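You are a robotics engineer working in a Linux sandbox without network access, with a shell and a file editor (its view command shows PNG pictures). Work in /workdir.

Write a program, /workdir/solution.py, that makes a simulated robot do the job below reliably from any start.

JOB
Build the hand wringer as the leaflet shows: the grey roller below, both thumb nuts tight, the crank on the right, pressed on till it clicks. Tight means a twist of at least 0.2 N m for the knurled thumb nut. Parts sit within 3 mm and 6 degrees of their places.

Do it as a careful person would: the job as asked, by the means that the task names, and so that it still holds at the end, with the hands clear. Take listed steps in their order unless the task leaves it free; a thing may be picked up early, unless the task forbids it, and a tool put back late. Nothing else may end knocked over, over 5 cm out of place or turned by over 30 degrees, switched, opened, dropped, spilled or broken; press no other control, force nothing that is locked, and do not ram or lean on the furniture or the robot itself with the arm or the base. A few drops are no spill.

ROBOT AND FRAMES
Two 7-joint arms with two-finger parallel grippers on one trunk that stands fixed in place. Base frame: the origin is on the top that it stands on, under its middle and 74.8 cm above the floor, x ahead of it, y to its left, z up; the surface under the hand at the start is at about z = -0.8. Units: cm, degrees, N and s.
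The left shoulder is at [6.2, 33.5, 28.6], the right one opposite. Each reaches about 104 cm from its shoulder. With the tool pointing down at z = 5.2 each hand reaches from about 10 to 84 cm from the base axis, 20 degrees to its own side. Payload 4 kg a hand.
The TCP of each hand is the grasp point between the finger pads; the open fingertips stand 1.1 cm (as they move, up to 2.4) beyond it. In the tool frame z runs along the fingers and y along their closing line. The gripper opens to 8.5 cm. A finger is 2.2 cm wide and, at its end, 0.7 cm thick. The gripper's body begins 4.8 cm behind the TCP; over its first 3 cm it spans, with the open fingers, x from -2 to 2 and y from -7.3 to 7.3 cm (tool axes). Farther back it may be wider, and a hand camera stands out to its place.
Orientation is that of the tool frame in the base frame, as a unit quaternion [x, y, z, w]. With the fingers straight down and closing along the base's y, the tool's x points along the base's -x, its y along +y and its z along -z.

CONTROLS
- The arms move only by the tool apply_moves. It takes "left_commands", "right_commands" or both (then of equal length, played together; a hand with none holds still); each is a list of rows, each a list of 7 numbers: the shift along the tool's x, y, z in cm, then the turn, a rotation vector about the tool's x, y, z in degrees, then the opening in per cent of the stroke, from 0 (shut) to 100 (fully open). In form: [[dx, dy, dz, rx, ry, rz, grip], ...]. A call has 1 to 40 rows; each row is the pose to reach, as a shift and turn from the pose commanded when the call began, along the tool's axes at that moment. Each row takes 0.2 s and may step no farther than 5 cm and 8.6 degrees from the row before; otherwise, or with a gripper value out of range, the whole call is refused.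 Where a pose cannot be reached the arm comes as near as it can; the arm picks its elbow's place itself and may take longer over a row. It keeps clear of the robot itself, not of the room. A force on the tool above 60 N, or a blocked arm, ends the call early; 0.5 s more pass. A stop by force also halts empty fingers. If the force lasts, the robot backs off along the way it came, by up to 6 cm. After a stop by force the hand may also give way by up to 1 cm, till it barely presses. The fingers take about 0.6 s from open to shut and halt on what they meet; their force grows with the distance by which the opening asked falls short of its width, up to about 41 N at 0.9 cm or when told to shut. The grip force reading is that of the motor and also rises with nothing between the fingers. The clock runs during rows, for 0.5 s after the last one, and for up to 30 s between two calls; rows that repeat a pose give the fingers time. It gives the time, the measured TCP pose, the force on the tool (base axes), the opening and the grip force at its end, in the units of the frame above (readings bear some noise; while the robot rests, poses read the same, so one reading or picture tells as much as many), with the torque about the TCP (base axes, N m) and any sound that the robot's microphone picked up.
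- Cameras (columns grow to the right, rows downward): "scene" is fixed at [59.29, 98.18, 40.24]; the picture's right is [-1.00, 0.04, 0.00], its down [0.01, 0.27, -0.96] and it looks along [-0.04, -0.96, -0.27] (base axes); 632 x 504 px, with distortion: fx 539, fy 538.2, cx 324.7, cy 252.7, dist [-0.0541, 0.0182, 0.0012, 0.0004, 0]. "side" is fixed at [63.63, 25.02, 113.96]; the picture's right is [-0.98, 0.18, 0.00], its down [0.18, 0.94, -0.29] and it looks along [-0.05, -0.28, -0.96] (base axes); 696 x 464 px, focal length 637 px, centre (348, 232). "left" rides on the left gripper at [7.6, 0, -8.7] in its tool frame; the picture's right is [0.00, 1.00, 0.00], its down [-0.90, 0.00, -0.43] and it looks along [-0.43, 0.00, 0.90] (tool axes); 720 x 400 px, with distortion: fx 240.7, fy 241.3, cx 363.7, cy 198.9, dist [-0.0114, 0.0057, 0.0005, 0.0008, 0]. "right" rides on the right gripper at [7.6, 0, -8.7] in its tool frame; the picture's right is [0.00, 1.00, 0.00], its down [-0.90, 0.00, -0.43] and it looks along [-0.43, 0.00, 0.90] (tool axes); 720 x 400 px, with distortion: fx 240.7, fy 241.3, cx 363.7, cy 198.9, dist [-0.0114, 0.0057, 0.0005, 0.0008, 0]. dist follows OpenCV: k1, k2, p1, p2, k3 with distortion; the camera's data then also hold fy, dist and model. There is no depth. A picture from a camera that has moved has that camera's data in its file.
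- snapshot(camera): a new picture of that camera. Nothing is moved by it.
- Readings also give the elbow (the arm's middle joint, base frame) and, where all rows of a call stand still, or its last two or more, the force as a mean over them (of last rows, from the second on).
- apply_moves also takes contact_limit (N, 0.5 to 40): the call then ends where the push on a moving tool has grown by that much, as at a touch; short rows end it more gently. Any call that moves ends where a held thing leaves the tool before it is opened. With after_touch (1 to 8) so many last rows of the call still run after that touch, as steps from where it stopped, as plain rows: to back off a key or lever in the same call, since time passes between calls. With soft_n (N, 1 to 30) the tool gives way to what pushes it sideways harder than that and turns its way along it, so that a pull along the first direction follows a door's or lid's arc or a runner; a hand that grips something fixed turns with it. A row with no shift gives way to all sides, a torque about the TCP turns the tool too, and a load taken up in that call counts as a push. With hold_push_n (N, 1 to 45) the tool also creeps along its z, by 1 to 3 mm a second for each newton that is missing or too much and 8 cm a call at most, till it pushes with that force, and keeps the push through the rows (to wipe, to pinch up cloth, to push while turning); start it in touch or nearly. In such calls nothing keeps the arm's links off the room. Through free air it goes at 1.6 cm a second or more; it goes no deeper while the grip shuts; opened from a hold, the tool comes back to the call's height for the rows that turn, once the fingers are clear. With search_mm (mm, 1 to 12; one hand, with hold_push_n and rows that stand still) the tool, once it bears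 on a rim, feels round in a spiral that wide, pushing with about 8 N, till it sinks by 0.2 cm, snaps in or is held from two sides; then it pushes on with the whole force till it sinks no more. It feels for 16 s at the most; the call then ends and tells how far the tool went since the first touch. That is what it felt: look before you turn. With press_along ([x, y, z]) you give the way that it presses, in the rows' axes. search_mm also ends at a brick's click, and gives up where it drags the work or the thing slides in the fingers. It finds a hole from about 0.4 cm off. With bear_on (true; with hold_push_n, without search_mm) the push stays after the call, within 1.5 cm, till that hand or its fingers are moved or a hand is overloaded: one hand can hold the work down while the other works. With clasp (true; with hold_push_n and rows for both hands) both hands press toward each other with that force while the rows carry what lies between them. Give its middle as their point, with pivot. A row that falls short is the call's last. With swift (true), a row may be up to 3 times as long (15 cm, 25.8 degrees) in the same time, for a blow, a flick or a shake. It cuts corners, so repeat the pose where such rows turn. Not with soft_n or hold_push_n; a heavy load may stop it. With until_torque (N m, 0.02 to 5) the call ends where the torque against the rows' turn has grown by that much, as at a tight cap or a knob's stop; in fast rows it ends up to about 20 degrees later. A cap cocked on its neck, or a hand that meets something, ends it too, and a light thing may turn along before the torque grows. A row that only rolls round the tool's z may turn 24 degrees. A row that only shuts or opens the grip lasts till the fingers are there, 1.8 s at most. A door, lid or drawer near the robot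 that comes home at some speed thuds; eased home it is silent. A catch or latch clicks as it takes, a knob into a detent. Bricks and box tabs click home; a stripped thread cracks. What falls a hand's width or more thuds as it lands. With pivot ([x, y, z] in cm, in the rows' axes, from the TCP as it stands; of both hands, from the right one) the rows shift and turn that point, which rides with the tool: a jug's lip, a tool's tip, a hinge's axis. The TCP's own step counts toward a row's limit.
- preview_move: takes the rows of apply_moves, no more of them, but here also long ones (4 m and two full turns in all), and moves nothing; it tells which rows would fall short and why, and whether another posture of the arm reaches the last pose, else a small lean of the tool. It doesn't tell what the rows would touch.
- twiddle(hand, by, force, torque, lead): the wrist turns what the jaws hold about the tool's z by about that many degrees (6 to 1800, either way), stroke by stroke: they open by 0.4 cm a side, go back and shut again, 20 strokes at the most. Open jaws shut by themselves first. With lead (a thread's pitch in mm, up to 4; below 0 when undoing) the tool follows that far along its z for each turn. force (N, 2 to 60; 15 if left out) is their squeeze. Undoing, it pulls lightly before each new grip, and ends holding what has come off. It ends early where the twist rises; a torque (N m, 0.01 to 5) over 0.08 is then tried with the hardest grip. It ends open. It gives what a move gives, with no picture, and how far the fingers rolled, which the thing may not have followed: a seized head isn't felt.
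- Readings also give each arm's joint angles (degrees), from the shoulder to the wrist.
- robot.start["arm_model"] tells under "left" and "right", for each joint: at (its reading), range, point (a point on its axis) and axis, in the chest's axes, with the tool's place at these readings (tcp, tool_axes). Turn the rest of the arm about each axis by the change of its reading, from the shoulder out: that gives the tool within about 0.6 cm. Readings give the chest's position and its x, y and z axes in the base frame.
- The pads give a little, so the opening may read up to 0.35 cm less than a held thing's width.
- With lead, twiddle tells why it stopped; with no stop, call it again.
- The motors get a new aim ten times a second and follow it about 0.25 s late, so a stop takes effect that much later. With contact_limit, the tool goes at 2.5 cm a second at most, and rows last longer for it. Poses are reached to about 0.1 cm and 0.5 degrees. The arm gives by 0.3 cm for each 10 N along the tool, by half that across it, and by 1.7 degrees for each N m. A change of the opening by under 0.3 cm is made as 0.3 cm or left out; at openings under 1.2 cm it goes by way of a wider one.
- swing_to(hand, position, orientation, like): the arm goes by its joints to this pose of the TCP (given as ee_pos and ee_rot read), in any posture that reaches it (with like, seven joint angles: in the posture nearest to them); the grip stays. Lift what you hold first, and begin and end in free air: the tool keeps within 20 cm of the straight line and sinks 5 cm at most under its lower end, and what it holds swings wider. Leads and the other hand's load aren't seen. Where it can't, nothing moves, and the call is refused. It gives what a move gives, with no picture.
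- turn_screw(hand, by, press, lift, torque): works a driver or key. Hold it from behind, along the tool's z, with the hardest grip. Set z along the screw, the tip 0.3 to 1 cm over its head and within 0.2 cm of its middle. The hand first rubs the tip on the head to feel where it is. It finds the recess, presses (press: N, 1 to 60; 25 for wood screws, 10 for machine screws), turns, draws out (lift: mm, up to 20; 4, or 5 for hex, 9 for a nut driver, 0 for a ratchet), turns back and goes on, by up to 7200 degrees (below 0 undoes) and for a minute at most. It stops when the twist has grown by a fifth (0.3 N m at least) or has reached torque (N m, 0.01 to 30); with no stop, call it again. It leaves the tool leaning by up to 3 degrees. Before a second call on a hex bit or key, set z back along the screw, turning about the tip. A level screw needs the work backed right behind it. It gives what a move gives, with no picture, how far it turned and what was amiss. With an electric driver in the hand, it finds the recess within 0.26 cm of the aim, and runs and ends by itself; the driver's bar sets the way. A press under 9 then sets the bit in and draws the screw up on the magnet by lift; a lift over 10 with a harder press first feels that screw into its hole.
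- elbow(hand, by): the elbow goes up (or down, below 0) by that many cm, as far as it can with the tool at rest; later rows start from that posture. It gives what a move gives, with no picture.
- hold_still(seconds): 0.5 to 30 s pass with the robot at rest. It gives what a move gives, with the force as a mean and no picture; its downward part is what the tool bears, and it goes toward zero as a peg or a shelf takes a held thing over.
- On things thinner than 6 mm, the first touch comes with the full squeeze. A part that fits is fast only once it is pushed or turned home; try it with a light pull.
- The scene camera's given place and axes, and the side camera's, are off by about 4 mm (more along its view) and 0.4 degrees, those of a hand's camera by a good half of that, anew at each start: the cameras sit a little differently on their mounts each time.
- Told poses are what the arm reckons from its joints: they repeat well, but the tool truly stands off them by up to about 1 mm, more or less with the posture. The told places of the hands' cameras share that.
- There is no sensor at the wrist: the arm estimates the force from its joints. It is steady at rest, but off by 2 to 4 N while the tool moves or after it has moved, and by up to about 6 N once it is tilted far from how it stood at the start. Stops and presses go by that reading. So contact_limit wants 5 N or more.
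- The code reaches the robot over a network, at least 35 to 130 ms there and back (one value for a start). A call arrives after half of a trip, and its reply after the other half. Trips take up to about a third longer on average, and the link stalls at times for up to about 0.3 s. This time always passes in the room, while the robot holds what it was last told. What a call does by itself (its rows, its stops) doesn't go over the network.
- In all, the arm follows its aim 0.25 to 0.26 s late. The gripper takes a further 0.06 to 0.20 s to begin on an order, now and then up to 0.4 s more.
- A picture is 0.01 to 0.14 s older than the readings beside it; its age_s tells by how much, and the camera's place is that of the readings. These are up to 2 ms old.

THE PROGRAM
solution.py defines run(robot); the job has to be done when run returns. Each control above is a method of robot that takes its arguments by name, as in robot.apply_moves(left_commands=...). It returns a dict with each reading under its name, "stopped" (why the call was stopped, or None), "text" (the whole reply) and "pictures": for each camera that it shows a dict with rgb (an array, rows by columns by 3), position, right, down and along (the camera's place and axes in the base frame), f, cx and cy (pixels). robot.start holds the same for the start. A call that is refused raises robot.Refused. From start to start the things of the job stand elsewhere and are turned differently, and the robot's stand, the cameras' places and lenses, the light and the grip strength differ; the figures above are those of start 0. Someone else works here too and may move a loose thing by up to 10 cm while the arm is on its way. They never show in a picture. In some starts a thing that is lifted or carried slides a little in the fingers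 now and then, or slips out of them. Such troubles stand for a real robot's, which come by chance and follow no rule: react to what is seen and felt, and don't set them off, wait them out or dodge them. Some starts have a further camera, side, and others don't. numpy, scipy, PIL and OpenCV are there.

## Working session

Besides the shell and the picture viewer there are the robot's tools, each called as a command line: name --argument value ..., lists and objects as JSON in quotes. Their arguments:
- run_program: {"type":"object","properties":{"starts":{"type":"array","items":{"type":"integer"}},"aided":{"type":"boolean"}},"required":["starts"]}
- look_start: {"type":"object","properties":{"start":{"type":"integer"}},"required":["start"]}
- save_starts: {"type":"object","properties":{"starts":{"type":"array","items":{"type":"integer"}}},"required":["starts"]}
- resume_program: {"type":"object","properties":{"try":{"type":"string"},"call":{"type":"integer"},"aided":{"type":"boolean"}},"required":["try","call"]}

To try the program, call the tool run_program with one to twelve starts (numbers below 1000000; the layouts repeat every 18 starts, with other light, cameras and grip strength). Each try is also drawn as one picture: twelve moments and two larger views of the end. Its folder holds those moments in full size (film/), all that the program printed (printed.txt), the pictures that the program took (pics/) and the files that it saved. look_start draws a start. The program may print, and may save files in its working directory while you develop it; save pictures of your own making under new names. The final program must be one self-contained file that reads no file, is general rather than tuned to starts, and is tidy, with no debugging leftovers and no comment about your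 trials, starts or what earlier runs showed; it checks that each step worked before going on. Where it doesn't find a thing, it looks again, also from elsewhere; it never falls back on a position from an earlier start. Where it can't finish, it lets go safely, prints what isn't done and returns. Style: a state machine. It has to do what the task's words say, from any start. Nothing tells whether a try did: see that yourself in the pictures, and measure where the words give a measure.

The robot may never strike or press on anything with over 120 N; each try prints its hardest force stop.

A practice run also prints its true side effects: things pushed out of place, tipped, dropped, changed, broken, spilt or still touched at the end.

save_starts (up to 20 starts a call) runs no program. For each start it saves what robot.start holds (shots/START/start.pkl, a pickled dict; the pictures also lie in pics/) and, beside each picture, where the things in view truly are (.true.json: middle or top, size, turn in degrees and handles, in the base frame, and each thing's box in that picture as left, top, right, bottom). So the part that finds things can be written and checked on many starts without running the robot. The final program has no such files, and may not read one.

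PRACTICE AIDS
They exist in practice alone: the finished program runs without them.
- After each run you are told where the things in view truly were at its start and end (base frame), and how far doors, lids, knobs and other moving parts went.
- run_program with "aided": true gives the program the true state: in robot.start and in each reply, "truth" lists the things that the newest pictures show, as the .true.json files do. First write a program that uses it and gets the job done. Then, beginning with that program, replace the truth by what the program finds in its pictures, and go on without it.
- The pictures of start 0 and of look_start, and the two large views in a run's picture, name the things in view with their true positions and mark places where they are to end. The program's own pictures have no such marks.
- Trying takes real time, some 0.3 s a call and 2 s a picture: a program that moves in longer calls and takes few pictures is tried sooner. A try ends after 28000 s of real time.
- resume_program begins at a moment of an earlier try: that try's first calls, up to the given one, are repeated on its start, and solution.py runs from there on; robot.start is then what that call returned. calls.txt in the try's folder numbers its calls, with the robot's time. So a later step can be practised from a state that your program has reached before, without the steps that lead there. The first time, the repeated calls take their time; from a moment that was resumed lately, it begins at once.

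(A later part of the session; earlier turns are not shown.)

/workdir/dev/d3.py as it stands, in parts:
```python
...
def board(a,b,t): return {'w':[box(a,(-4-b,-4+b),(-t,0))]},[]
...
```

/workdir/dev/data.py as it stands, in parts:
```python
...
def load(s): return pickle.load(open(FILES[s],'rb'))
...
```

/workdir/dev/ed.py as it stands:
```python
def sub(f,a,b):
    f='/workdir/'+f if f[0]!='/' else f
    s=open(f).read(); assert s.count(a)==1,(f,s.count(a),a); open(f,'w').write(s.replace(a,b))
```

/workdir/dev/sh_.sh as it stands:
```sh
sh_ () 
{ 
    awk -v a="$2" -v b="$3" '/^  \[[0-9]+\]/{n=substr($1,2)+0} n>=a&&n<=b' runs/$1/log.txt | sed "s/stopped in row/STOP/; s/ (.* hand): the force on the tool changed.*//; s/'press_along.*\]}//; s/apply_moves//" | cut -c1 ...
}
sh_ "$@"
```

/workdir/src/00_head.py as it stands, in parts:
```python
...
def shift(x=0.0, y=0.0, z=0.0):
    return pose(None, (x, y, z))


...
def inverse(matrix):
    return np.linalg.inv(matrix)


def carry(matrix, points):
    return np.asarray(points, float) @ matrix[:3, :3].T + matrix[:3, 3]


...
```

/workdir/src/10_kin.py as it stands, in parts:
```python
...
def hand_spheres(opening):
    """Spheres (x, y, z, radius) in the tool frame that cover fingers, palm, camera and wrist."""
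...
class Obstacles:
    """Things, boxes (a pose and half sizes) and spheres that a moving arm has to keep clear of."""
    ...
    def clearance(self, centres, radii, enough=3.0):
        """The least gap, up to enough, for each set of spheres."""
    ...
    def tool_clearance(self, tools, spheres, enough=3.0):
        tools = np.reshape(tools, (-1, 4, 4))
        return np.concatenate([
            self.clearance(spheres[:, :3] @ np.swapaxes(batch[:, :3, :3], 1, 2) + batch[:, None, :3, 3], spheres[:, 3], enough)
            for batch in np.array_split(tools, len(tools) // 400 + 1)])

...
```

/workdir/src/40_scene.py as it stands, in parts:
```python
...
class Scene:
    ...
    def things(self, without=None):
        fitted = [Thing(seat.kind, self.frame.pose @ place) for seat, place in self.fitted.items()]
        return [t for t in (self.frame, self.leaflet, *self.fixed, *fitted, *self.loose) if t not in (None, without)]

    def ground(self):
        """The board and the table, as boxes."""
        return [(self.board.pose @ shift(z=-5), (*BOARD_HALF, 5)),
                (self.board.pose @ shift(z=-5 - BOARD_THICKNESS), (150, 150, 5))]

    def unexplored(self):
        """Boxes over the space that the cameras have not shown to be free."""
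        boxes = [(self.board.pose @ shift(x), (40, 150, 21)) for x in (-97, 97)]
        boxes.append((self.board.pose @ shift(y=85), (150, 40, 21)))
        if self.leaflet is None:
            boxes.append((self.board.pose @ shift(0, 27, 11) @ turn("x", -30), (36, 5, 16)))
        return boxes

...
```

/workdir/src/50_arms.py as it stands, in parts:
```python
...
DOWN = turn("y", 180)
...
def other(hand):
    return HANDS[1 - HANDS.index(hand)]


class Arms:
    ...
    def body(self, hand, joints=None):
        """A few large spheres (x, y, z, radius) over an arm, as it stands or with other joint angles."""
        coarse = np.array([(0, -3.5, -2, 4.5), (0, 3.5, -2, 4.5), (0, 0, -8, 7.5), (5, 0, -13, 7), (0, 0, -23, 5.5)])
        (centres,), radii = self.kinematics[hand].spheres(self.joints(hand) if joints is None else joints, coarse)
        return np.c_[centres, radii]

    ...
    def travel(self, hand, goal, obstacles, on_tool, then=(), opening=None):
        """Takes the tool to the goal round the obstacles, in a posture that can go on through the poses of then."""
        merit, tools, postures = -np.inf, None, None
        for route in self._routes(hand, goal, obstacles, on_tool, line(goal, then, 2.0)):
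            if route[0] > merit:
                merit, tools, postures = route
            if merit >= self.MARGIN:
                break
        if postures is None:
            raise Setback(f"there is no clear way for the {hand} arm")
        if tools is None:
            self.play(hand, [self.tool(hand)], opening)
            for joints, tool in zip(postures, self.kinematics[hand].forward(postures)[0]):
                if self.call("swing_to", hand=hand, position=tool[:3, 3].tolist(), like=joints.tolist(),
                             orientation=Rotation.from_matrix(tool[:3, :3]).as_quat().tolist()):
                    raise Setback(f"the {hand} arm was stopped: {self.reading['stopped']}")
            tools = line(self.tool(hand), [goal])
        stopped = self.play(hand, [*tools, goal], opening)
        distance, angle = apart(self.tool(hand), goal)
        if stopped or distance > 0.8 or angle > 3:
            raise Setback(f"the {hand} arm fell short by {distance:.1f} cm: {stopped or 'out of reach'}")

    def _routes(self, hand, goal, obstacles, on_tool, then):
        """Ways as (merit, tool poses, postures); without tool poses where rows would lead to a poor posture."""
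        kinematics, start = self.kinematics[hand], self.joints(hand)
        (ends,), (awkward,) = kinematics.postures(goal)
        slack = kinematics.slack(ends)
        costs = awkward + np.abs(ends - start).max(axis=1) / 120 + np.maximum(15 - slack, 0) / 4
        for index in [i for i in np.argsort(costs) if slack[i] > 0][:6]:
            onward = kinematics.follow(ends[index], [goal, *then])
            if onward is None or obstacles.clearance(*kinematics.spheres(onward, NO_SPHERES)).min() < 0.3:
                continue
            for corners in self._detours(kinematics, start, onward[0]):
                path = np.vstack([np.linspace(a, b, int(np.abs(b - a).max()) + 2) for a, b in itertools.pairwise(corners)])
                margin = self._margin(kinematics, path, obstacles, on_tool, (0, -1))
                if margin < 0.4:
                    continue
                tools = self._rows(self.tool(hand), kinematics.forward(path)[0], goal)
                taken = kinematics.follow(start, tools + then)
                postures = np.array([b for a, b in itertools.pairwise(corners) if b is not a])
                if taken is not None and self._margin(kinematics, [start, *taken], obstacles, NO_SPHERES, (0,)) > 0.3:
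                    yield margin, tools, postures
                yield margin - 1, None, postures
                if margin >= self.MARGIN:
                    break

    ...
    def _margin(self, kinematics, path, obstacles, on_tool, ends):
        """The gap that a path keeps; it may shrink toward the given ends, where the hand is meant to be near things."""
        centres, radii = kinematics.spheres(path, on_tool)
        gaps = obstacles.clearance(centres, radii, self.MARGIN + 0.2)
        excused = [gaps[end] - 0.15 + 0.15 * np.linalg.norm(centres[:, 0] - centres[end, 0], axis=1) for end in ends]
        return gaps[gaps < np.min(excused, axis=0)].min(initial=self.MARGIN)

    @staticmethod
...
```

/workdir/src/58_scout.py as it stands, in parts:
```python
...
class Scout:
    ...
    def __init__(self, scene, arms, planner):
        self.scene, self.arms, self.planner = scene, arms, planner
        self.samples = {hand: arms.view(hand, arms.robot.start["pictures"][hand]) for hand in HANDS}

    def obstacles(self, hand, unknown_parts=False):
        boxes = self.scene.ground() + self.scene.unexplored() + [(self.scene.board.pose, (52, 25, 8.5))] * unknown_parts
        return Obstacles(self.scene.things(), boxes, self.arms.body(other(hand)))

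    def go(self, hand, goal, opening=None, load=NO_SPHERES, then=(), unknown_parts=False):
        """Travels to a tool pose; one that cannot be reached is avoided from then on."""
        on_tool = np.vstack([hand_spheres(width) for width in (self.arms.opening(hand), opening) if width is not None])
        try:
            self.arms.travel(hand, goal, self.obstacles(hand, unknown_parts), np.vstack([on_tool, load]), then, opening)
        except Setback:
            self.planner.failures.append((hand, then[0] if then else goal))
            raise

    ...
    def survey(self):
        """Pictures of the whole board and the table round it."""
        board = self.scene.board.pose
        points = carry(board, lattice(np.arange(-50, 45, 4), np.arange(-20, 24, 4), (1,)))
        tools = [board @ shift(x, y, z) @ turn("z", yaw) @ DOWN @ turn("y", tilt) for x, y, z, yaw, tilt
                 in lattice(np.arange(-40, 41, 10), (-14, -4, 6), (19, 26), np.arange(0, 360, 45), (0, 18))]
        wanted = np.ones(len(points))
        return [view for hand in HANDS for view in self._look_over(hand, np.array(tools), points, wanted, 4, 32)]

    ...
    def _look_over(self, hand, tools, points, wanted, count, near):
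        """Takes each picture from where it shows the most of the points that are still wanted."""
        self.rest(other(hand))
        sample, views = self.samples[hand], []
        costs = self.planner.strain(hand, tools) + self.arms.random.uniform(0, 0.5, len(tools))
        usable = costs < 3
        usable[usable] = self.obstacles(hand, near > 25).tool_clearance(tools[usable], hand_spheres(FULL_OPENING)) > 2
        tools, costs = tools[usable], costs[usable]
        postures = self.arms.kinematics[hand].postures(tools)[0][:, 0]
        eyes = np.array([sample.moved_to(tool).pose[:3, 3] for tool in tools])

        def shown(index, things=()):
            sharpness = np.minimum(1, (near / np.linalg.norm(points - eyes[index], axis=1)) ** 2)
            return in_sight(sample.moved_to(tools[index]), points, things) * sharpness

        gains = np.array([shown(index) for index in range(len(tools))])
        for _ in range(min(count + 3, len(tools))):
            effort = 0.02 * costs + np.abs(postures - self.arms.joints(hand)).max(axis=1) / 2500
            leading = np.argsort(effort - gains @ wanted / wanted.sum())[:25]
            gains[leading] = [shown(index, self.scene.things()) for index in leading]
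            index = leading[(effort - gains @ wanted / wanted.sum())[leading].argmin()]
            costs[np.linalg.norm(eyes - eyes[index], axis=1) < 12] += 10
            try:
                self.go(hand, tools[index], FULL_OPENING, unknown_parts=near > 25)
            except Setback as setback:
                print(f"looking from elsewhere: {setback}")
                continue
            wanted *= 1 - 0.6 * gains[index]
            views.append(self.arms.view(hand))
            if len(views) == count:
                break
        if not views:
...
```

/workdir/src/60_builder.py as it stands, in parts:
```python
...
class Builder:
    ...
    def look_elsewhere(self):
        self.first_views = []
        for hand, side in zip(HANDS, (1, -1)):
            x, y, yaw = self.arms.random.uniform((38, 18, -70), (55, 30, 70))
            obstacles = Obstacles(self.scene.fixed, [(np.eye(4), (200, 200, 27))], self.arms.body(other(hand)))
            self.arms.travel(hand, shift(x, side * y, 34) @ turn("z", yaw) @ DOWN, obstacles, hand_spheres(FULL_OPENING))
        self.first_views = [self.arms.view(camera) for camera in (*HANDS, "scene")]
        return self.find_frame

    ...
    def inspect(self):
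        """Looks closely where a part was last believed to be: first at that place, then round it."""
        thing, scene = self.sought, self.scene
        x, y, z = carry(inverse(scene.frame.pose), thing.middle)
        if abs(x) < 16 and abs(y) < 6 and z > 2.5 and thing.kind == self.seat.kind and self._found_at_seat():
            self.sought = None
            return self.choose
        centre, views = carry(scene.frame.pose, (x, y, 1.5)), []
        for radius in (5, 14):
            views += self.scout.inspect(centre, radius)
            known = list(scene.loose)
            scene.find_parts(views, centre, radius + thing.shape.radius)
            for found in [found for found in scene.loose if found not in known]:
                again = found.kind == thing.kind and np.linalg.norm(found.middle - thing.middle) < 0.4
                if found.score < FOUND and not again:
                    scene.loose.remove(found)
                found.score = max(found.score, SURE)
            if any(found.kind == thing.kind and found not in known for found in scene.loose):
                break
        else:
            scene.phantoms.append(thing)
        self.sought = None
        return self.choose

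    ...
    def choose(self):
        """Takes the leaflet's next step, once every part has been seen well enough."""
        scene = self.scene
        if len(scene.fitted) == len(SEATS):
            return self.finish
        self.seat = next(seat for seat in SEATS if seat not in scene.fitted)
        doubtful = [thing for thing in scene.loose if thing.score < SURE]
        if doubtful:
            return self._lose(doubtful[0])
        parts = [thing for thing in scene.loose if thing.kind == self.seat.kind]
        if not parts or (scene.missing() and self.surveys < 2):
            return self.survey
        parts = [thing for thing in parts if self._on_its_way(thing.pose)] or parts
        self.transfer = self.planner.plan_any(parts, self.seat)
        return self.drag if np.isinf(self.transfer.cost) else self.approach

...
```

View /workdir/v/a.png

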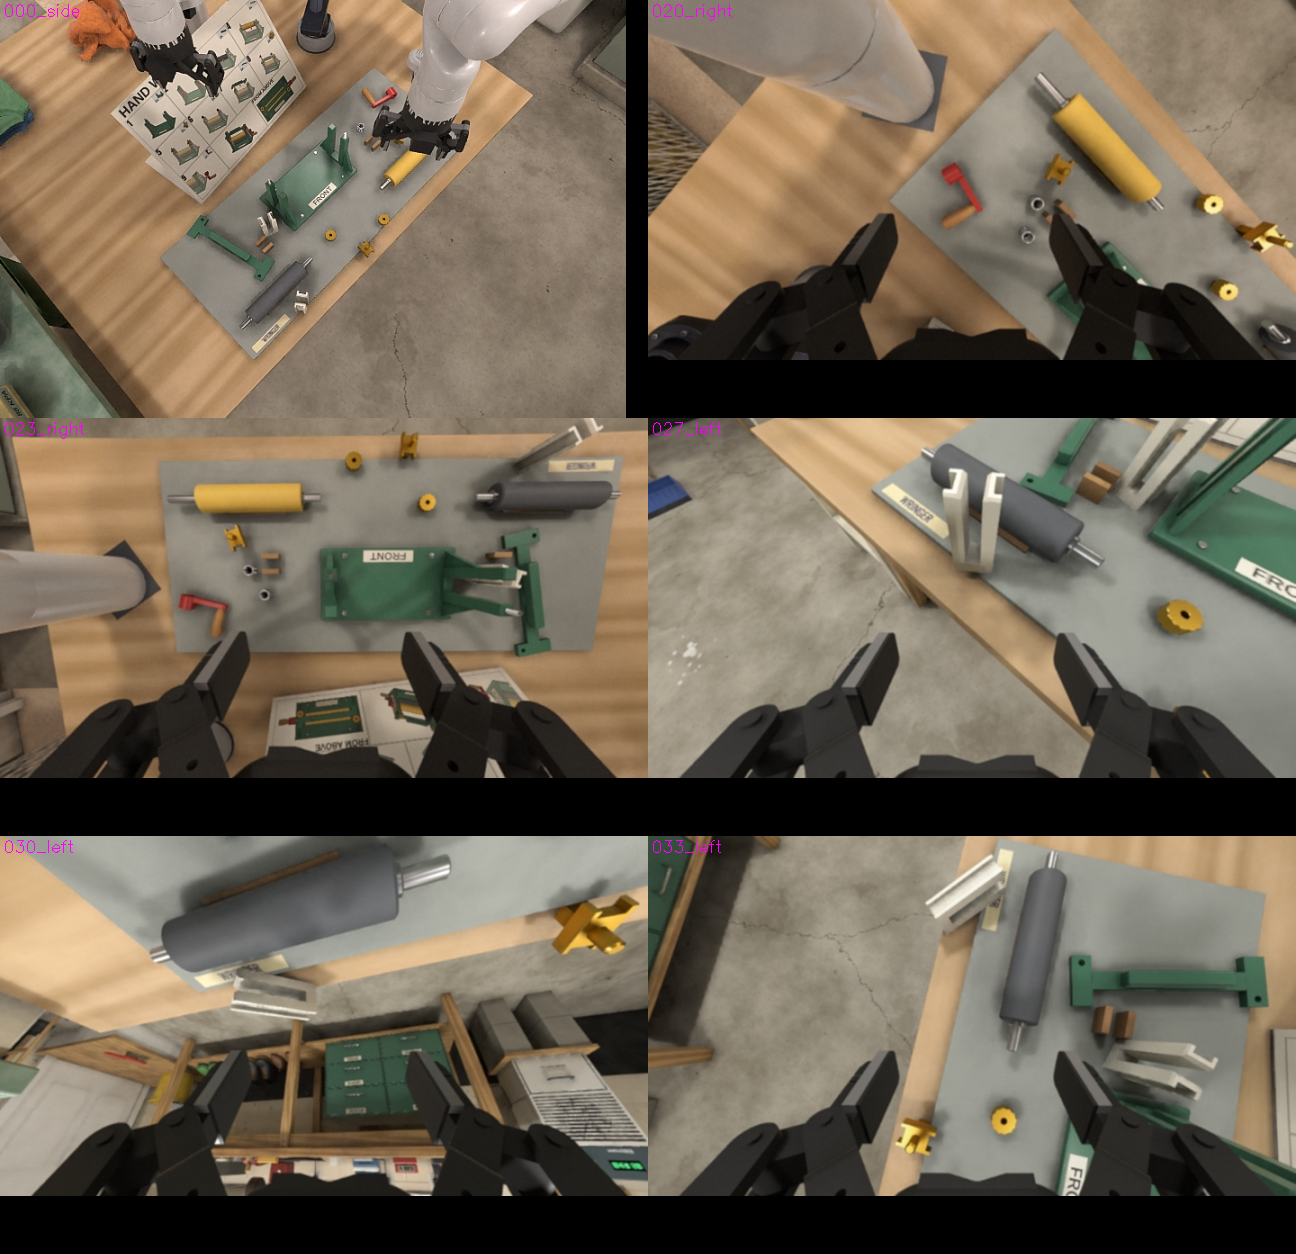

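```bash
cd /workdir && python3 - <<'EOF'
import json,numpy as np
for n in('027_left','030_left'):
    d=json.load(open(f'runs/041_start123/pics/{n}.json'))
    r,dn,a=(np.array(d[k]) for k in('right','down','along'))
    x=-.9*dn-.43*a;z=-.43*dn+.9*a
    print(n,'tcp',(np.array(d['position'])-7.6*x+8.7*z).round(1),'y',r.round(2),'z',z.round(2))
EOF
sed -n 1,114p src/20_shapes.py | grep -n "def \|class \|self\.[a-z_]* *[,=]" | head -50; sed -n 1,146p src/40_scene.py
```

```text
027_left tcp [71.5 22.1  6.8] y [-0.99 -0.17  0.  ] z [ 0.13 -0.75 -0.64]
030_left tcp [71.3 10.6 13.2] y [-0.64  0.77 -0.  ] z [ 0.38  0.32 -0.86]
4:def box(xs, ys, zs):
9:def lathe(axis, profile, at=(0, 0, 0), sides=24):
16:def mirrored(corners, axes):
21:class Shape:
24:    def __init__(self, painted, holes=(), spacing=0.25):
25:        self.paints = [paint for paint, solids in painted.items() for _ in solids]
26:        self.solids = [solid for solids in painted.values() for solid in solids]
27:        self.corners = np.vstack(self.solids)
28:        self.low, self.high = self.corners.min(axis=0), self.corners.max(axis=0)
29:        self.middle, self.radius = (self.low + self.high) / 2, np.linalg.norm(self.high - self.low) / 2
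32:        self.planes = np.vstack(planes).astype(np.float32)
33:        self.first_plane = np.cumsum([0] + [len(p) for p in planes[:-1]])
36:        self.inner = np.vstack([random.dirichlet(np.full(len(self.solids[i]), 2.5 / len(self.solids[i])),
47:        self.points, self.tangents, self.normal_a, self.normal_b, more = np.swapaxes(np.array(samples), 0, 1)
48:        self.owner, self.lengths = more[:, 0].astype(int), more[:, 1]
49:        self.sharp = ((self.normal_a * self.normal_b).sum(1) < 0.5) | (self.owner < 0)
54:        self.scattered = np.array(scattered)
56:    def spheres(self, place):
61:    def _edges(hull, spacing):
71:    def depths(self, points):
73:        return np.maximum.reduceat(points @ self.planes[:, :3].T + self.planes[:, 3], self.first_plane, axis=1)
75:    def distances(self, points):
81:    def contains(self, points):
84:    def entry(self, eye, points):
95:            spans = list(zip(self.first_plane, [*self.first_plane[1:], None]))
101:    def hides(self, eye, points):
104:    def edges_seen(self, eye, most):

# ---------------------------------------------------------------- what is known of the room

class Scene:
    """The frame, what stands round it, the loose parts and those already fitted."""

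    SEARCH_ORDER = (("yellow roller",), ("grey roller",), ("bar",), ("crank",), ("liner",), ("block", "nut"), ("spring",))

    def __init__(self, shoulders):
        self.fixed = [Thing("mast", np.eye(4))] + [Thing("column", shift(x, y)) for x, y, _ in shoulders]
        self.board = self.frame = self.leaflet = None
        self.loose, self.phantoms = [], []
        self.fitted = {}

    def things(self, without=None):
        fitted = [Thing(seat.kind, self.frame.pose @ place) for seat, place in self.fitted.items()]
        return [t for t in (self.frame, self.leaflet, *self.fixed, *fitted, *self.loose) if t not in (None, without)]

    def ground(self):
        """The board and the table, as boxes."""
        return [(self.board.pose @ shift(z=-5), (*BOARD_HALF, 5)),
                (self.board.pose @ shift(z=-5 - BOARD_THICKNESS), (150, 150, 5))]

    def unexplored(self):
        """Boxes over the space that the cameras have not shown to be free."""
        boxes = [(self.board.pose @ shift(x), (40, 150, 21)) for x in (-97, 97)]
        boxes.append((self.board.pose @ shift(y=85), (150, 40, 21)))
        if self.leaflet is None:
            boxes.append((self.board.pose @ shift(0, 27, 11) @ turn("x", -30), (36, 5, 16)))
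        return boxes

    def find_frame(self, views):
        """Looks for the frame anywhere in front of the robot; returns whether it was found."""
        area = self.board or Thing("board", shift(52, 0, 0.4) @ turn("z", 90))
        known = [t for t in (self.leaflet, *self.fixed, *self.loose) if t is not None]
        steps, heights = np.linspace(-4.5, 4.5, 15), (0,) if self.board else (-0.8, 0, 0.8)
        frame = Thing("frame", area.pose)
        for spot in likely_spots("frame", views, known, area)[:2]:
            poses = area.pose @ shift(*spot) @ resting("frame", np.eye(4), np.arange(-90, 90, 5))
            frame = best(frame, search("frame", views, known, poses, lattice(steps, steps, heights), slack=2.5,
                                       spread=LEVEL if self.board else (2, 2, 0.3, 0.02, 0.02, 20)))
        if frame.score > GLIMPSED:
            self.frame = frame
        return frame.score > GLIMPSED and self._find_front(views)

    def _find_front(self, views):
        """Turns the frame's pose so that its FRONT label faces -y; returns whether the pictures show the label."""
        label, greens = lattice(np.linspace(-3, 3, 9), (-4.9, -4.5, -4.1), (0.95,)), []
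        for place in (self.frame.pose, self.frame.pose @ turn("z", 180)):
            points = carry(place, label)
            seen = np.concatenate([view.look_up(view.paint("green"), view.project(points))
                                   [in_sight(view, points, [self.frame])] for view in views])
            greens.append((seen.sum() + 5) / (len(seen) + 10))
        if abs(greens[0] - greens[1]) < 0.3:
            return False
        self.frame.pose = self.frame.pose @ turn("z", 180 * np.argmin(greens))
        self.board = self.board or Thing("board", self.frame.pose @ inverse(FRAME_ON_BOARD))
        return True

    def board_colour(self, views):
        points = carry(self.board.pose, lattice(np.arange(-35, 36), np.arange(-14, 15), (0,)))
        colours = np.vstack([sample(view.raw, view.project(points[in_sight(view, points, [self.frame])]))
                             for view in views]) + 1.0
        red, _, blue = np.log(colours / colours[:, 1:2]).T
        return np.median(colours[np.argsort(np.hypot(red, blue + 0.06))[:len(colours) * 3 // 4]], axis=0)

    def find_fixtures(self, views):
        """The wooden fittings of the board, and the leaflet behind it."""
        self.fixed += [Thing(kind, self.board.pose @ shift(x, y)) for kind, x, y in BOARD_FITTINGS]
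        poses = [self.board.pose @ shift(x, y, -BOARD_THICKNESS) @ turn("z", yaw)
                 for x, y, yaw in lattice(np.arange(-18, 19, 6), (26, 32, 38), np.arange(-18, 19, 6))]
        middle = Thing("leaflet", poses[len(poses) // 2])
        facing = sorted(views, key=lambda view: -Outline(middle, view).share)[:4]
        steps = np.linspace(-3, 3, 9)
        leaflet = search("leaflet", facing, [self.frame], poses, lattice(steps, steps, (0,)), slack=4)
        if leaflet.score > 0.3:
            # Its printed grid resembles its own edges, so the colour decides where along its plane it stands.
            xs, rises = np.arange(-42, 42.1, 1.0), np.array([0.1, 0.3, 0.5, 0.7])
            sheet = carry(leaflet.pose, [(x, 15 * rise - 9.5, 26.4 * rise) for x in xs for rise in rises])
            votes = sum(view.look_up(view.paint("white") - view.paint("wood"), view.project(sheet))
                        * in_sight(view, sheet, [self.frame, *self.fixed]) for view in views)
            votes = np.clip(votes.reshape(len(xs), -1).sum(axis=1), -4, 1)
            place = leaflet.pose @ shift(xs[np.convolve(votes, np.ones(43), "same").argmax()])
            self.leaflet = fit("leaflet", place, views, [self.frame], LEVEL, reaches=(12, 12, 8, 6, 4, 3))

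    def missing(self):
        """How many parts of each kind are neither fitted nor known to lie somewhere."""
        return Counter(seat.kind for seat in SEATS if seat not in self.fitted) - Counter(t.kind for t in self.loose)

    def find_parts(self, views, centre=None, radius=np.inf, thorough=True):
        """Looks for the missing parts, everywhere or round a point."""
        centre = np.zeros(2) if centre is None else carry(inverse(self.board.pose), centre)[:2]
        for kinds in self.SEARCH_ORDER:
            wanted, found, sure = Counter({kind: self.missing()[kind] for kind in kinds}), [], []
            for spot in likely_spots(kinds[0], views, self.things(), self.board, centre, radius) if +wanted else ():
                thing = identify(list(+wanted), spot, views, self.things() + sure, self.board, self.frame, thorough)
                if any(thing.overlaps(known) for known in self.things() + sure):
                    continue
                if thing.score > SURE:
                    sure.append(thing)
                    wanted[thing.kind] -= 1
                elif thing.score > LIKELY and not any(thing.overlaps(phantom) for phantom in self.phantoms):
                    found.append(thing)
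            for thing in sorted(sure + found, key=lambda thing: -thing.score):
                if self.missing()[thing.kind] and not any(thing.overlaps(known) for known in self.things()):
                    self.loose.append(thing)

    def follow_frame(self, views, others=()):
        """Fits the frame anew where it stood; returns whether the pictures still show it there."""
        level = inverse(self.board.pose) @ self.frame.pose
        level = self.board.pose @ shift(*level[:2, 3]) @ turn("z", np.degrees(np.arctan2(level[1, 0], level[0, 0])))
        others, steps = [*self.things(self.frame), *others], np.linspace(-1.5, 1.5, 15)
        if max(Outline(self.frame, view, others).share for view in views) < 0.15:
            return True
        frame = fit("frame", level, views, others, (0.3, 0.3, 0.08, 0.1, 0.1, 2))
        for reach, enough in ((1, SURE), (3, GLIMPSED)):
            if frame.score < enough:
                moved = search("frame", views, others, level @ lying("z", *range(-6 * reach, 6 * reach + 1, 2)),
                               reach * lattice(steps, steps, (0,)), slack=1.5 * reach)
                frame = moved if moved.score > max(frame.score + 0.04, GLIMPSED) else frame
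        if frame.score > FRAME_KEPT:
            self.frame = frame
        return frame.score > FRAME_KEPT

    def find_at_seat(self, seat, views):
        """The best fit of a part in its seat or somewhere on the way to it."""
        aside = np.linspace(-0.3, 0.3, 5)
        offsets = lattice(aside, aside, np.arange(-0.2, hover_distance(seat) - 1, 0.15))
        offsets = np.roll(offsets, seat.kind == "crank", axis=1) @ self.frame.pose[:3, :3].T
        places, others = self.frame.pose @ seated_poses(seat), self.things()
        spin = 10 * (seat.kind == "crank")
        seated = search(seat.kind, views, others, places, np.zeros((1, 3)), (0.05, 0.05, 0.05, 1.5 + spin, 1.5, 1.5), places[0])
        elsewhere = search(seat.kind, views, others, places, offsets, (0.2, 0.2, 0.2, 4 + spin, 4, 4), places[0])
        return elsewhere if elsewhere.score > seated.score + 0.06 else seated

    def is_seated(self, seat, thing):
        out, aside, askew = self.misfit(seat, thing.pose)
        return thing.score > LIKELY and abs(out) < 0.25 and aside < 0.25 and askew < 5

    def misfit(self, seat, place):
        """How far a pose is out of a seat along the way in, how far it is beside that way, and how far askew."""
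        local = inverse(self.frame.pose) @ place
        offset = local[:3, 3] - seat.position
        axes = [SPIN_AXIS.get(seat.kind, 0)] if seat.kind in (*SPIN_AXIS, "crank") else [0, 2]
        askew = np.degrees(np.arccos(min(1.0, *np.abs(local[axes, axes]))))
        return offset @ way_out(seat), np.linalg.norm(np.cross(offset, way_out(seat))), askew
```

```bash
cd /workdir && grep -n "unknown_parts" src/*.py dev/*.py | cut -c1-120; sed -n '/^class Obstacles/,/^def \|^class [A-NP-Z]/p' src/*.py | head -60; cat > dev/t.py <<'EOF'
from ed import sub
f='src/58_scout.py'
sub(f,'''for hand in HANDS}

    def obstacles(self, hand, unknown_parts=False):
        boxes = self.scene.ground() + self.scene.unexplored() + [(self.scene.board.pose, (52, 25, 8.5))] * unknown_parts
''','''for hand in HANDS}
        self.shunned = []

    def shun(self, thing):
        """Keeps the hands off where a part was last believed to be, and off where it may have got to."""
        x, y, _ = carry(inverse(self.scene.board.pose), thing.middle)
        self.shunned = [(thing.pose @ shift(*thing.shape.middle), thing.shape.high - thing.shape.middle),
                        (self.scene.board.pose @ shift(x, y), (11, 11, min(2 * thing.shape.radius, TALLEST_PART)))]

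    def obstacles(self, hand):
        boxes = self.scene.ground() + self.scene.unexplored() + self.shunned
''')
sub(f,'then=(), unknown_parts=False):','then=()):')
sub(f,'self.obstacles(hand, unknown_parts)','self.obstacles(hand)')
sub(f,'''        board = self.scene.board.pose
''','''        board = self.scene.board.pose
        self.shunned = [(board, (52, 25, TALLEST_PART))]
''')
sub(f,'self.obstacles(hand, near > 25)','self.obstacles(hand)')
sub(f,', unknown_parts=near > 25)',')')
f='src/60_builder.py'
sub(f,'''        thing, scene = self.sought, self.scene
''','''        thing, scene = self.sought, self.scene
        self.scout.shun(thing)
''')
sub(f,'''        scene = self.scene
        if len(scene.fitted)''','''        scene, self.scout.shunned = self.scene, []
        if len(scene.fitted)''')
EOF
cd dev && python3 t.py; cat ../src/25_parts.py | sed -n 1,94p
```

```text
src/58_scout.py:12:    def obstacles(self, hand, unknown_parts=False):
src/58_scout.py:13:        boxes = self.scene.ground() + self.scene.unexplored() + [(self.scene.board.pose, (52, 25, 8.5
src/58_scout.py:16:    def go(self, hand, goal, opening=None, load=NO_SPHERES, then=(), unknown_parts=False):
src/58_scout.py:20:            self.arms.travel(hand, goal, self.obstacles(hand, unknown_parts), np.vstack([on_tool, loa
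src/58_scout.py:70:                self.go(hand, tools[index], FULL_OPENING, unknown_parts=near > 25)
dev/v1_solution.py:1466:    def obstacles(self, hand, unknown_parts=False):
dev/v1_solution.py:1467:        boxes = self.scene.ground() + self.scene.unexplored() + [(self.scene.board.pose, (52, 25
dev/v1_solution.py:1470:    def go(self, hand, goal, opening=None, load=NO_SPHERES, then=(), unknown_parts=False):
dev/v1_solution.py:1474:            self.arms.travel(hand, goal, self.obstacles(hand, unknown_parts), np.vstack([on_tool
dev/v1_solution.py:1524:                self.go(hand, tools[index], FULL_OPENING, unknown_parts=near > 25)
class Obstacles:
    """Things, boxes (a pose and half sizes) and spheres that a moving arm has to keep clear of."""

    def __init__(self, things=(), boxes=(), spheres=()):
        self.boxes = [(inverse(t.pose @ shift(*t.shape.middle)), t.shape.high - t.shape.middle, 0.0, t.shape)
                      for t in things]
        self.boxes += [(inverse(place), np.asarray(half, float), 0.0, None) for place, half in boxes]
        self.boxes += [(shift(-x, -y, -z), np.zeros(3), radius, None) for x, y, z, radius in spheres]

    def clearance(self, centres, radii, enough=3.0):
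        """The least gap, up to enough, for each set of spheres."""
        least = np.full(len(centres), float(enough))
        middles = centres.mean(axis=1)
        spread = (np.linalg.norm(centres - middles[:, None], axis=-1) + radii).max(axis=1)
        for into, half, rounding, shape in self.boxes:
            near = np.flatnonzero(self._gap(carry(into, middles), half) - rounding - spread < least)
            if len(near):
                local, sizes = carry(into, centres[near].reshape(-1, 3)), np.tile(radii, len(near)) + rounding
                gaps = self._gap(local, half) - sizes
                close = gaps < enough
                if shape is not None and close.any():
                    gaps[close] = shape.distances(local[close] + shape.middle) - sizes[close]
                least[near] = np.minimum(least[near], gaps.reshape(len(near), -1).min(axis=1))
        return least

    def tool_clearance(self, tools, spheres, enough=3.0):
        tools = np.reshape(tools, (-1, 4, 4))
        return np.concatenate([
            self.clearance(spheres[:, :3] @ np.swapaxes(batch[:, :3, :3], 1, 2) + batch[:, None, :3, 3], spheres[:, 3], enough)
            for batch in np.array_split(tools, len(tools) // 400 + 1)])

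    @staticmethod
    def _gap(points, half):
        x, y, z = (np.abs(points) - half).T
        outside = np.sqrt(np.maximum(x, 0) ** 2 + np.maximum(y, 0) ** 2 + np.maximum(z, 0) ** 2)
        return outside + np.minimum(np.maximum(np.maximum(x, y), z), 0)


# ---------------------------------------------------------------- shapes

def box(xs, ys, zs):

# ---------------------------------------------------------------- the wringer

POST_X, STUD_Y, POST_TOP, STUD_TOP = 9.5, 1.95, 13.95, 15.6
FOOT_HALF, BOARD_HALF, BOARD_THICKNESS = np.array([11.0, 6.0]), np.array([36.95, 15.95]), 0.9
BOARD_FITTINGS = (("holder", -18, 0.5), ("holder", 19, 0.5), ("cradle", -23.5, -9.5), ("cradle", 21.5, -9.5))
FRAME_ON_BOARD = shift(0, 4, 0)
THREAD_PITCH, THREAD_RUN, TIGHT = 0.1, 0.6, 0.2
UP = np.array([0, 0, 1.0])


def roller_shape(paint, right_end):
    return Shape({paint: [lathe("x", [(-7.8, 1.8), (-7.6, 2), (7.6, 2), (7.8, 1.8)], sides=32)],
                  "steel": [lathe("x", [(-8.2, 0.9), (8.2, 0.9)], sides=16),
                            lathe("x", [(-10.72, 0.6), (right_end, 0.6)], sides=16)]}, spacing=0.4)


SHAPES = {
    "board": Shape({"board": [box(*BOARD_HALF, (-BOARD_THICKNESS, 0))]}, spacing=1.5),
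    "leaflet": Shape({"white": [np.vstack([box(21.1, (-9.5, 4.0), (0,)), box(21.1, (5.5, 5.7), (26.4,))])]},
                     spacing=1.2),
    "frame": Shape({"green": [box(*FOOT_HALF, (0.15, 0.93))]
                    + mirrored([box((8.8, 10.2), (1.26, 2.65), (0.9, POST_TOP))], "xy")
                    + mirrored([box((8.8, 10.2), 1.3, (0.9, 2.2))], "x")
                    + mirrored([box((9.14, 9.86), (2.6, 5.5), (0.9,)), box((9.14, 9.86), (2.6,), (9.4,))], "xy"),
                    "steel": [lathe("z", [(POST_TOP - 0.02, 0.28), (STUD_TOP, 0.28)], (s * POST_X, -s * STUD_Y, 0), 12)
                              for s in (-1, 1)]}, spacing=0.35),
    "liner": Shape({"white": mirrored([box((0.75, 1.15), (0.63, 1.7), (0.35, 7.85)), box((0.86, 1.15), (0.63, 1.7), (0,)),
                                       box((0.75, 1.05), (0.7, 1.7), (8.2,))], "xy")
                    + mirrored([box(0.8, (0.63, 1.2), (0.35, 7.85)), box(0.8, (0.7, 1.2), (8.2,)),
                                box(0.9, (0.63, 1.08), (0,))], "y")
                    + [box(1.15, 0.65, (0, 1.2))]}, spacing=0.3),
    "block": Shape({"gold": [box(0.69, 0.58, (0, 1.9)), box(0.77, 1.2, (1.87, 3.08)),
                             lathe("z", [(3.0, 0.475), (4.85, 0.475), (5, 0.41)], sides=16)]
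                    + mirrored([box((0.75, 1.15), 1.7, (2.12, 2.83)), box((0.86, 1.15), 1.7, (1.87,)),
                                box((0.75, 1.05), 1.7, (3.08,))], "x")}, spacing=0.18),
    "spring": Shape({"coil": [lathe("z", [(0, 0.76), (0.13, 0.89), (2.07, 0.89), (2.2, 0.76)], sides=32)]}, spacing=0.15,
                    holes=[(lathe("z", [(z, 0.62)]), way * UP) for z, way in ((0.14, -1), (2.06, 1))]),
    "nut": Shape({"gold": [lathe("z", [(0.6, 1.24), (1.68, 1.24)], sides=36), lathe("z", [(0, 0.71), (0.62, 0.71)])]},
                 holes=[(lathe("z", [(1.68, 0.29)], sides=16), UP), (lathe("z", [(0, 0.38)], sides=16), -UP)],
                 spacing=0.16),
    "bar": Shape({"green": [box(8.42, 1.0, (0, 0.78)), box(5.2, 0.79, (0.76, 2.32))]
                  + mirrored([box((8.4, 10.6), 2.8, (0, 0.78))], "x")}, spacing=0.3,
                 holes=[(lathe("z", [(z, 0.35)], (s * POST_X, -s * STUD_Y, 0)), way * UP)
                        for s in (-1, 1) for z, way in ((0, -1), (0.78, 1))]),
    "grey roller": roller_shape("slate", 10.72),
    "yellow roller": roller_shape("gold", 12.75),
    "crank": Shape({"red": [lathe("x", [(0, 1.17), (2.18, 1.17)], sides=32),
                            np.vstack([box((0, 0.77), 0.75, (-0.5,)),
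                                       lathe("x", [(0, 0.78), (0.77, 0.78)], (0, 0, -5.55), 12)])],
                    "wood": [lathe("x", [(0.75, 0.58), (4.2, 0.93), (5.7, 0.8)], (0, 0, -5.55), 16)]},
                   holes=[(lathe("x", [(0, 0.76)]), np.array([-1.0, 0, 0]))], spacing=0.2),
    "floor": Shape({"white": [box(90, (-90, -20), (-1.2, -1))]}, spacing=30),
    "column": Shape({"white": [lathe("z", [(0, 5.0), (33, 5.0)], sides=12), box(5.6, 5.6, (-1, 0.3))]}, spacing=5),
    "mast": Shape({"white": [lathe("z", [(-1, 5.6), (8, 5.6)], sides=12), box((-9, 7.5), 4, (8, 12)),
                             box((-5, 2), 2, (12, 90))]}, spacing=5),
    "pad strip": Shape({"board": [box((1.09, 1.1), 0.26, (-3.78, -0.38))]}, spacing=0.1),
    "holder": Shape({"wood": mirrored([box(1.4, (0.78, 1.58), (0, 2.1))], "y")}),
    "cradle": Shape({"wood": mirrored([box(5.05, (1.4, 1.9), (0, 0.5))], "y")}),
}
SPIN_AXIS = {"spring": 2, "nut": 2, "grey roller": 0, "yellow roller": 0}

# Where each part belongs in the frame's axes, in the leaflet's order, and the height at which it starts to go in.
Seat = namedtuple("Seat", "name kind position entry")
SIDES = (("left", -1), ("right", 1))
SEATS = (
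    *(Seat(f"{name} liner", "liner", (side * POST_X, 0, 2.2), POST_TOP) for name, side in SIDES),
    Seat("grey roller", "grey roller", (0, 0, 3.97), POST_TOP + 0.6),
    Seat("yellow roller", "yellow roller", (0, 0, 7.97), POST_TOP + 0.6),
    *(Seat(f"{name} pressure block", "block", (side * POST_X, 0, 8.6), POST_TOP - 1.0) for name, side in SIDES),
    *(Seat(f"{name} spring", "spring", (side * POST_X, 0, 11.68), 13.6) for name, side in SIDES),
    Seat("top bar", "bar", (0, 0, 14.1), STUD_TOP),
    *(Seat(f"{name} thumb nut", "nut", (side * POST_X, -side * STUD_Y, 14.8), STUD_TOP) for name, side in SIDES),
    Seat("crank", "crank", (11.15, 0, 7.97), 12.8),
)


def seated_poses(seat):
    """A part's poses in its seat; the crank goes on with its arm pointing any way."""
    return [shift(*seat.position) @ turn("x", angle) for angle in range(0, 360 if seat.kind == "crank" else 1, 15)]


def way_out(seat):
    """The direction, in the frame's axes, from which a part goes to its seat."""
    return np.array([1.0, 0, 0]) if seat.kind == "crank" else UP


def hover_distance(seat):
    """How far from its seat a part is clear of the whole frame."""
    return 4.5 if seat.kind == "crank" else STUD_TOP + 2.2 - seat.position[2]


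def entry_distance(seat):
    return seat.entry - seat.position @ way_out(seat)
```

```bash
cd /workdir && cat > dev/t.py <<'EOF'
from ed import sub
f='src/58_scout.py'
sub(f,'''        self.shunned = []
''','''        self.shunned = Obstacles()
''')
sub(f,'''        self.shunned = [(thing.pose @ shift(*thing.shape.middle), thing.shape.high - thing.shape.middle),
                        (self.scene.board.pose @ shift(x, y), (11, 11, min(2 * thing.shape.radius, TALLEST_PART)))]
''','''        half_sizes = (11, 11, min(2 * thing.shape.radius, TALLEST_PART))
        self.shunned = Obstacles([thing], [(self.scene.board.pose @ shift(x, y), half_sizes)])
''')
sub(f,'''        boxes = self.scene.ground() + self.scene.unexplored() + self.shunned
        return Obstacles(self.scene.things(), boxes, self.arms.body(other(hand)))''','''        return Obstacles(self.scene.things(), self.scene.ground() + self.scene.unexplored(), self.arms.body(other(hand)))''')
sub(f,'self.arms.travel(hand, goal, self.obstacles(hand), ','self.arms.travel(hand, goal, (self.obstacles(hand), self.shunned), ')
sub(f,'self.shunned = [(board, (52, 25, TALLEST_PART))]','self.shunned = Obstacles(boxes=[(board, (52, 25, TALLEST_PART))])')
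sub(f,'''        usable[usable] = self.obstacles(hand).tool_clearance(tools[usable], hand_spheres(FULL_OPENING)) > 2
''','''        for obstacles in (self.obstacles(hand), self.shunned):
            usable[usable] = obstacles.tool_clearance(tools[usable], hand_spheres(FULL_OPENING)) > 2
''')
sub('src/60_builder.py','self.scene, []\n        if len','self.scene, Obstacles()\n        if len')
sub('src/60_builder.py','@ DOWN, obstacles, hand','@ DOWN, [obstacles], hand')
sub('src/25_parts.py','''UP = np''','''TALLEST_PART = 8.5
UP = np''')
f='src/50_arms.py'
sub(f,'round the obstacles, in','round the groups of obstacles, in')
sub(f,'or obstacles.clearance(','or obstacles[0].clearance(')
sub(f,'''        gaps = obstacles.clearance(centres, radii, self.MARGIN + 0.2)
        excused = [gaps[end] - 0.15 + 0.15 * np.linalg.norm(centres[:, 0] - centres[end, 0], axis=1) for end in ends]
        return gaps[gaps < np.min(excused, axis=0)].min(initial=self.MARGIN)
''','''        margin = self.MARGIN
        for group in obstacles:
            gaps = group.clearance(centres, radii, self.MARGIN + 0.2)
            excused = [gaps[end] - 0.15 + 0.15 * np.linalg.norm(centres[:, 0] - centres[end, 0], axis=1) for end in ends]
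            margin = gaps[gaps < np.min(excused, axis=0)].min(initial=margin)
        return margin
''')
EOF
cd dev && python3 t.py; cd ..; bash dev/sh_.sh 041_start123 185 240 | grep -v "search frame\|fit frame" | cut -c1-170 | head -70
```

```text
  [185] choose t=550 cpu=299 
== top bar: left cost 0.9 fitting True lean 15>15 w1.6
  [185] approach t=550 cpu=299 
    search bar 0.81 err[-0.08 -0.03 -0.05] tilt3/0 yaw-0.2
  [188] grip t=560 cpu=299 
      #189  left {'contact_limit': 8.0} F[-1.2, 0.0, -0.5] M[-0.07, -0.05, 0.01] o3.65 p[63.92, -6.28, 4.27] 
  [190] lift t=565 cpu=299 
  [191] carry_over t=566 cpu=299 
      #192  left {} F[0.4, 1.6, -0.2] M[-0.13, 0.03, -0.07] o0.0 p[58.14, -5.64, 22.52] STOP 5 (left hand): the held thing left the tool; the commanded pose is now the me
top bar: the left arm fell short by 19.4 cm: STOP 5 (left hand): the held thing left the tool; the commanded pose is now the measured one
  [192] recover t=568 cpu=299 [ 4.2  19.15 56.8 ]
  [194] inspect t=571 cpu=299 
    identify bar 0.55 err[-0.04 -0.09 -1.21] tilt0/7 yaw0.6 at[62.  -7.1  2. ] lean0
  [198] choose t=576 cpu=308 
== top bar: right cost 1.9 fitting True lean 15>15 w1.6
  [198] approach t=576 cpu=308 
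    search bar 0.63 err[-0.05  0.08 -1.18] tilt1/7 yaw0.2
  [201] grip t=594 cpu=309 
      #202  right {'contact_limit': 8.0} F[0.9, 1.5, 1.4] M[-0.19, 0.14, -0.02] o3.55 p[62.01, -6.5, 4.25] 
top bar: the fingers did not close on it as expected
  [203] recover t=599 cpu=309 
      #204  right {'contact_limit': 5} F[0.8, 0.6, 1.6] M[-0.1, 0.15, -0.05] o1.99 p[62.0, -6.51, 4.24] STOP 2
  [206] inspect t=603 cpu=309 
    identify bar 0.72 err[-0.01  0.16 -1.53] tilt173/7 yaw0.3 at[61.9 -6.8  1.7] lean173
  [210] choose t=606 cpu=312 
== top bar: left cost 38.8 fitting False lean 7>38 w2.0
  [210] approach t=606 cpu=317 
    search bar 0.77 err[ 0.05  0.15 -1.5 ] tilt173/7 yaw0.2
  [213] grip t=623 cpu=317 
      #214  left {'contact_limit': 8.0} F[-0.4, 2.2, 1.8] M[-0.42, 0.02, -0.08] o4.03 p[61.78, -7.18, 4.32] 
  [215] lift t=628 cpu=317 
  [216] carry_over t=630 cpu=317 
    search bar 0.67 err[ 0.04 -0.92 -1.2 ] tilt142/38 yaw-0.4
    search bar 0.68 err[ 0.04 -0.91 -1.18] tilt142/38 yaw-0.5
  [218] set_down t=634 cpu=317 
      #219  left {'contact_limit': 5} F[-0.6, 1.0, 1.2] M[-0.04, -0.08, 0.05] o1.99 p[62.24, 12.45, 4.41] STOP 9
    search bar 0.41 err[ 0.05 -0.66 -0.53] tilt142/8 yaw2.0
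  [222] inspect t=640 cpu=317 
    identify bar 0.70 err[ 0.04 -0.   -0.03] tilt8/8 yaw0.1 at[62.2 11.2  2.8] lean8
  [226] choose t=646 cpu=321 
== top bar: left cost 3.1 fitting True lean 8>0 w1.6
  [226] approach t=646 cpu=321 
    search bar 0.78 err[ 0.03 -0.05 -0.  ] tilt5/8 yaw0.1
  [228] grip t=652 cpu=321 
      #229  left {'contact_limit': 8.0} F[-1.3, 0.0, 0.5] M[0.03, -0.34, 0.07] o3.55 p[64.76, 11.21, 4.96] 
  [230] lift t=656 cpu=321 
  [231] carry_over t=658 cpu=321 
    search bar 0.63 err[ 0.06 -0.06  0.04] tilt1/1 yaw0.5
    search bar 0.62 err[ 0.06 -0.06  0.05] tilt1/1 yaw0.4
  [233] align t=660 cpu=321 [3.77 0.11 1.18]
      #234  left {'contact_limit': 8.0} F[0.1, 1.1, -1.3] M[-0.22, 0.0, -0.11] o1.61 p[46.89, 6.38, 20.39] 
    search bar 0.65 err[ 0.   -0.01  0.01] tilt0/1 yaw0.5
    search bar 0.65 err[ 0.   -0.01  0.01] tilt0/1 yaw0.5
  [235] insert t=661 cpu=322 [2.03 0.03 0.26]
      #236  left {'contact_limit': 8.0} F[-1.5, 0.5, 0.0] M[-0.04, -0.07, -0.03] o1.61 p[46.88, 6.36, 18.44] STOP 18
  [236] release t=666 cpu=322 [0.08 0.03 0.3 ]
    search bar 0.73 err[-0.01  0.01 -0.03] tilt3/0 yaw-0.5
    search bar 0.77 err[-0.01  0.01 -0.06] tilt4/0 yaw-0.5
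  [239] choose t=668 cpu=322 
== left thumb nut: left cost 2.1 fitting True lean 0>0 w2.58
  [239] approach t=668 cpu=322 
    search nut 0.84 err[ 0.07 -0.02 -0.01] tilt0/0 yaw23.4
```

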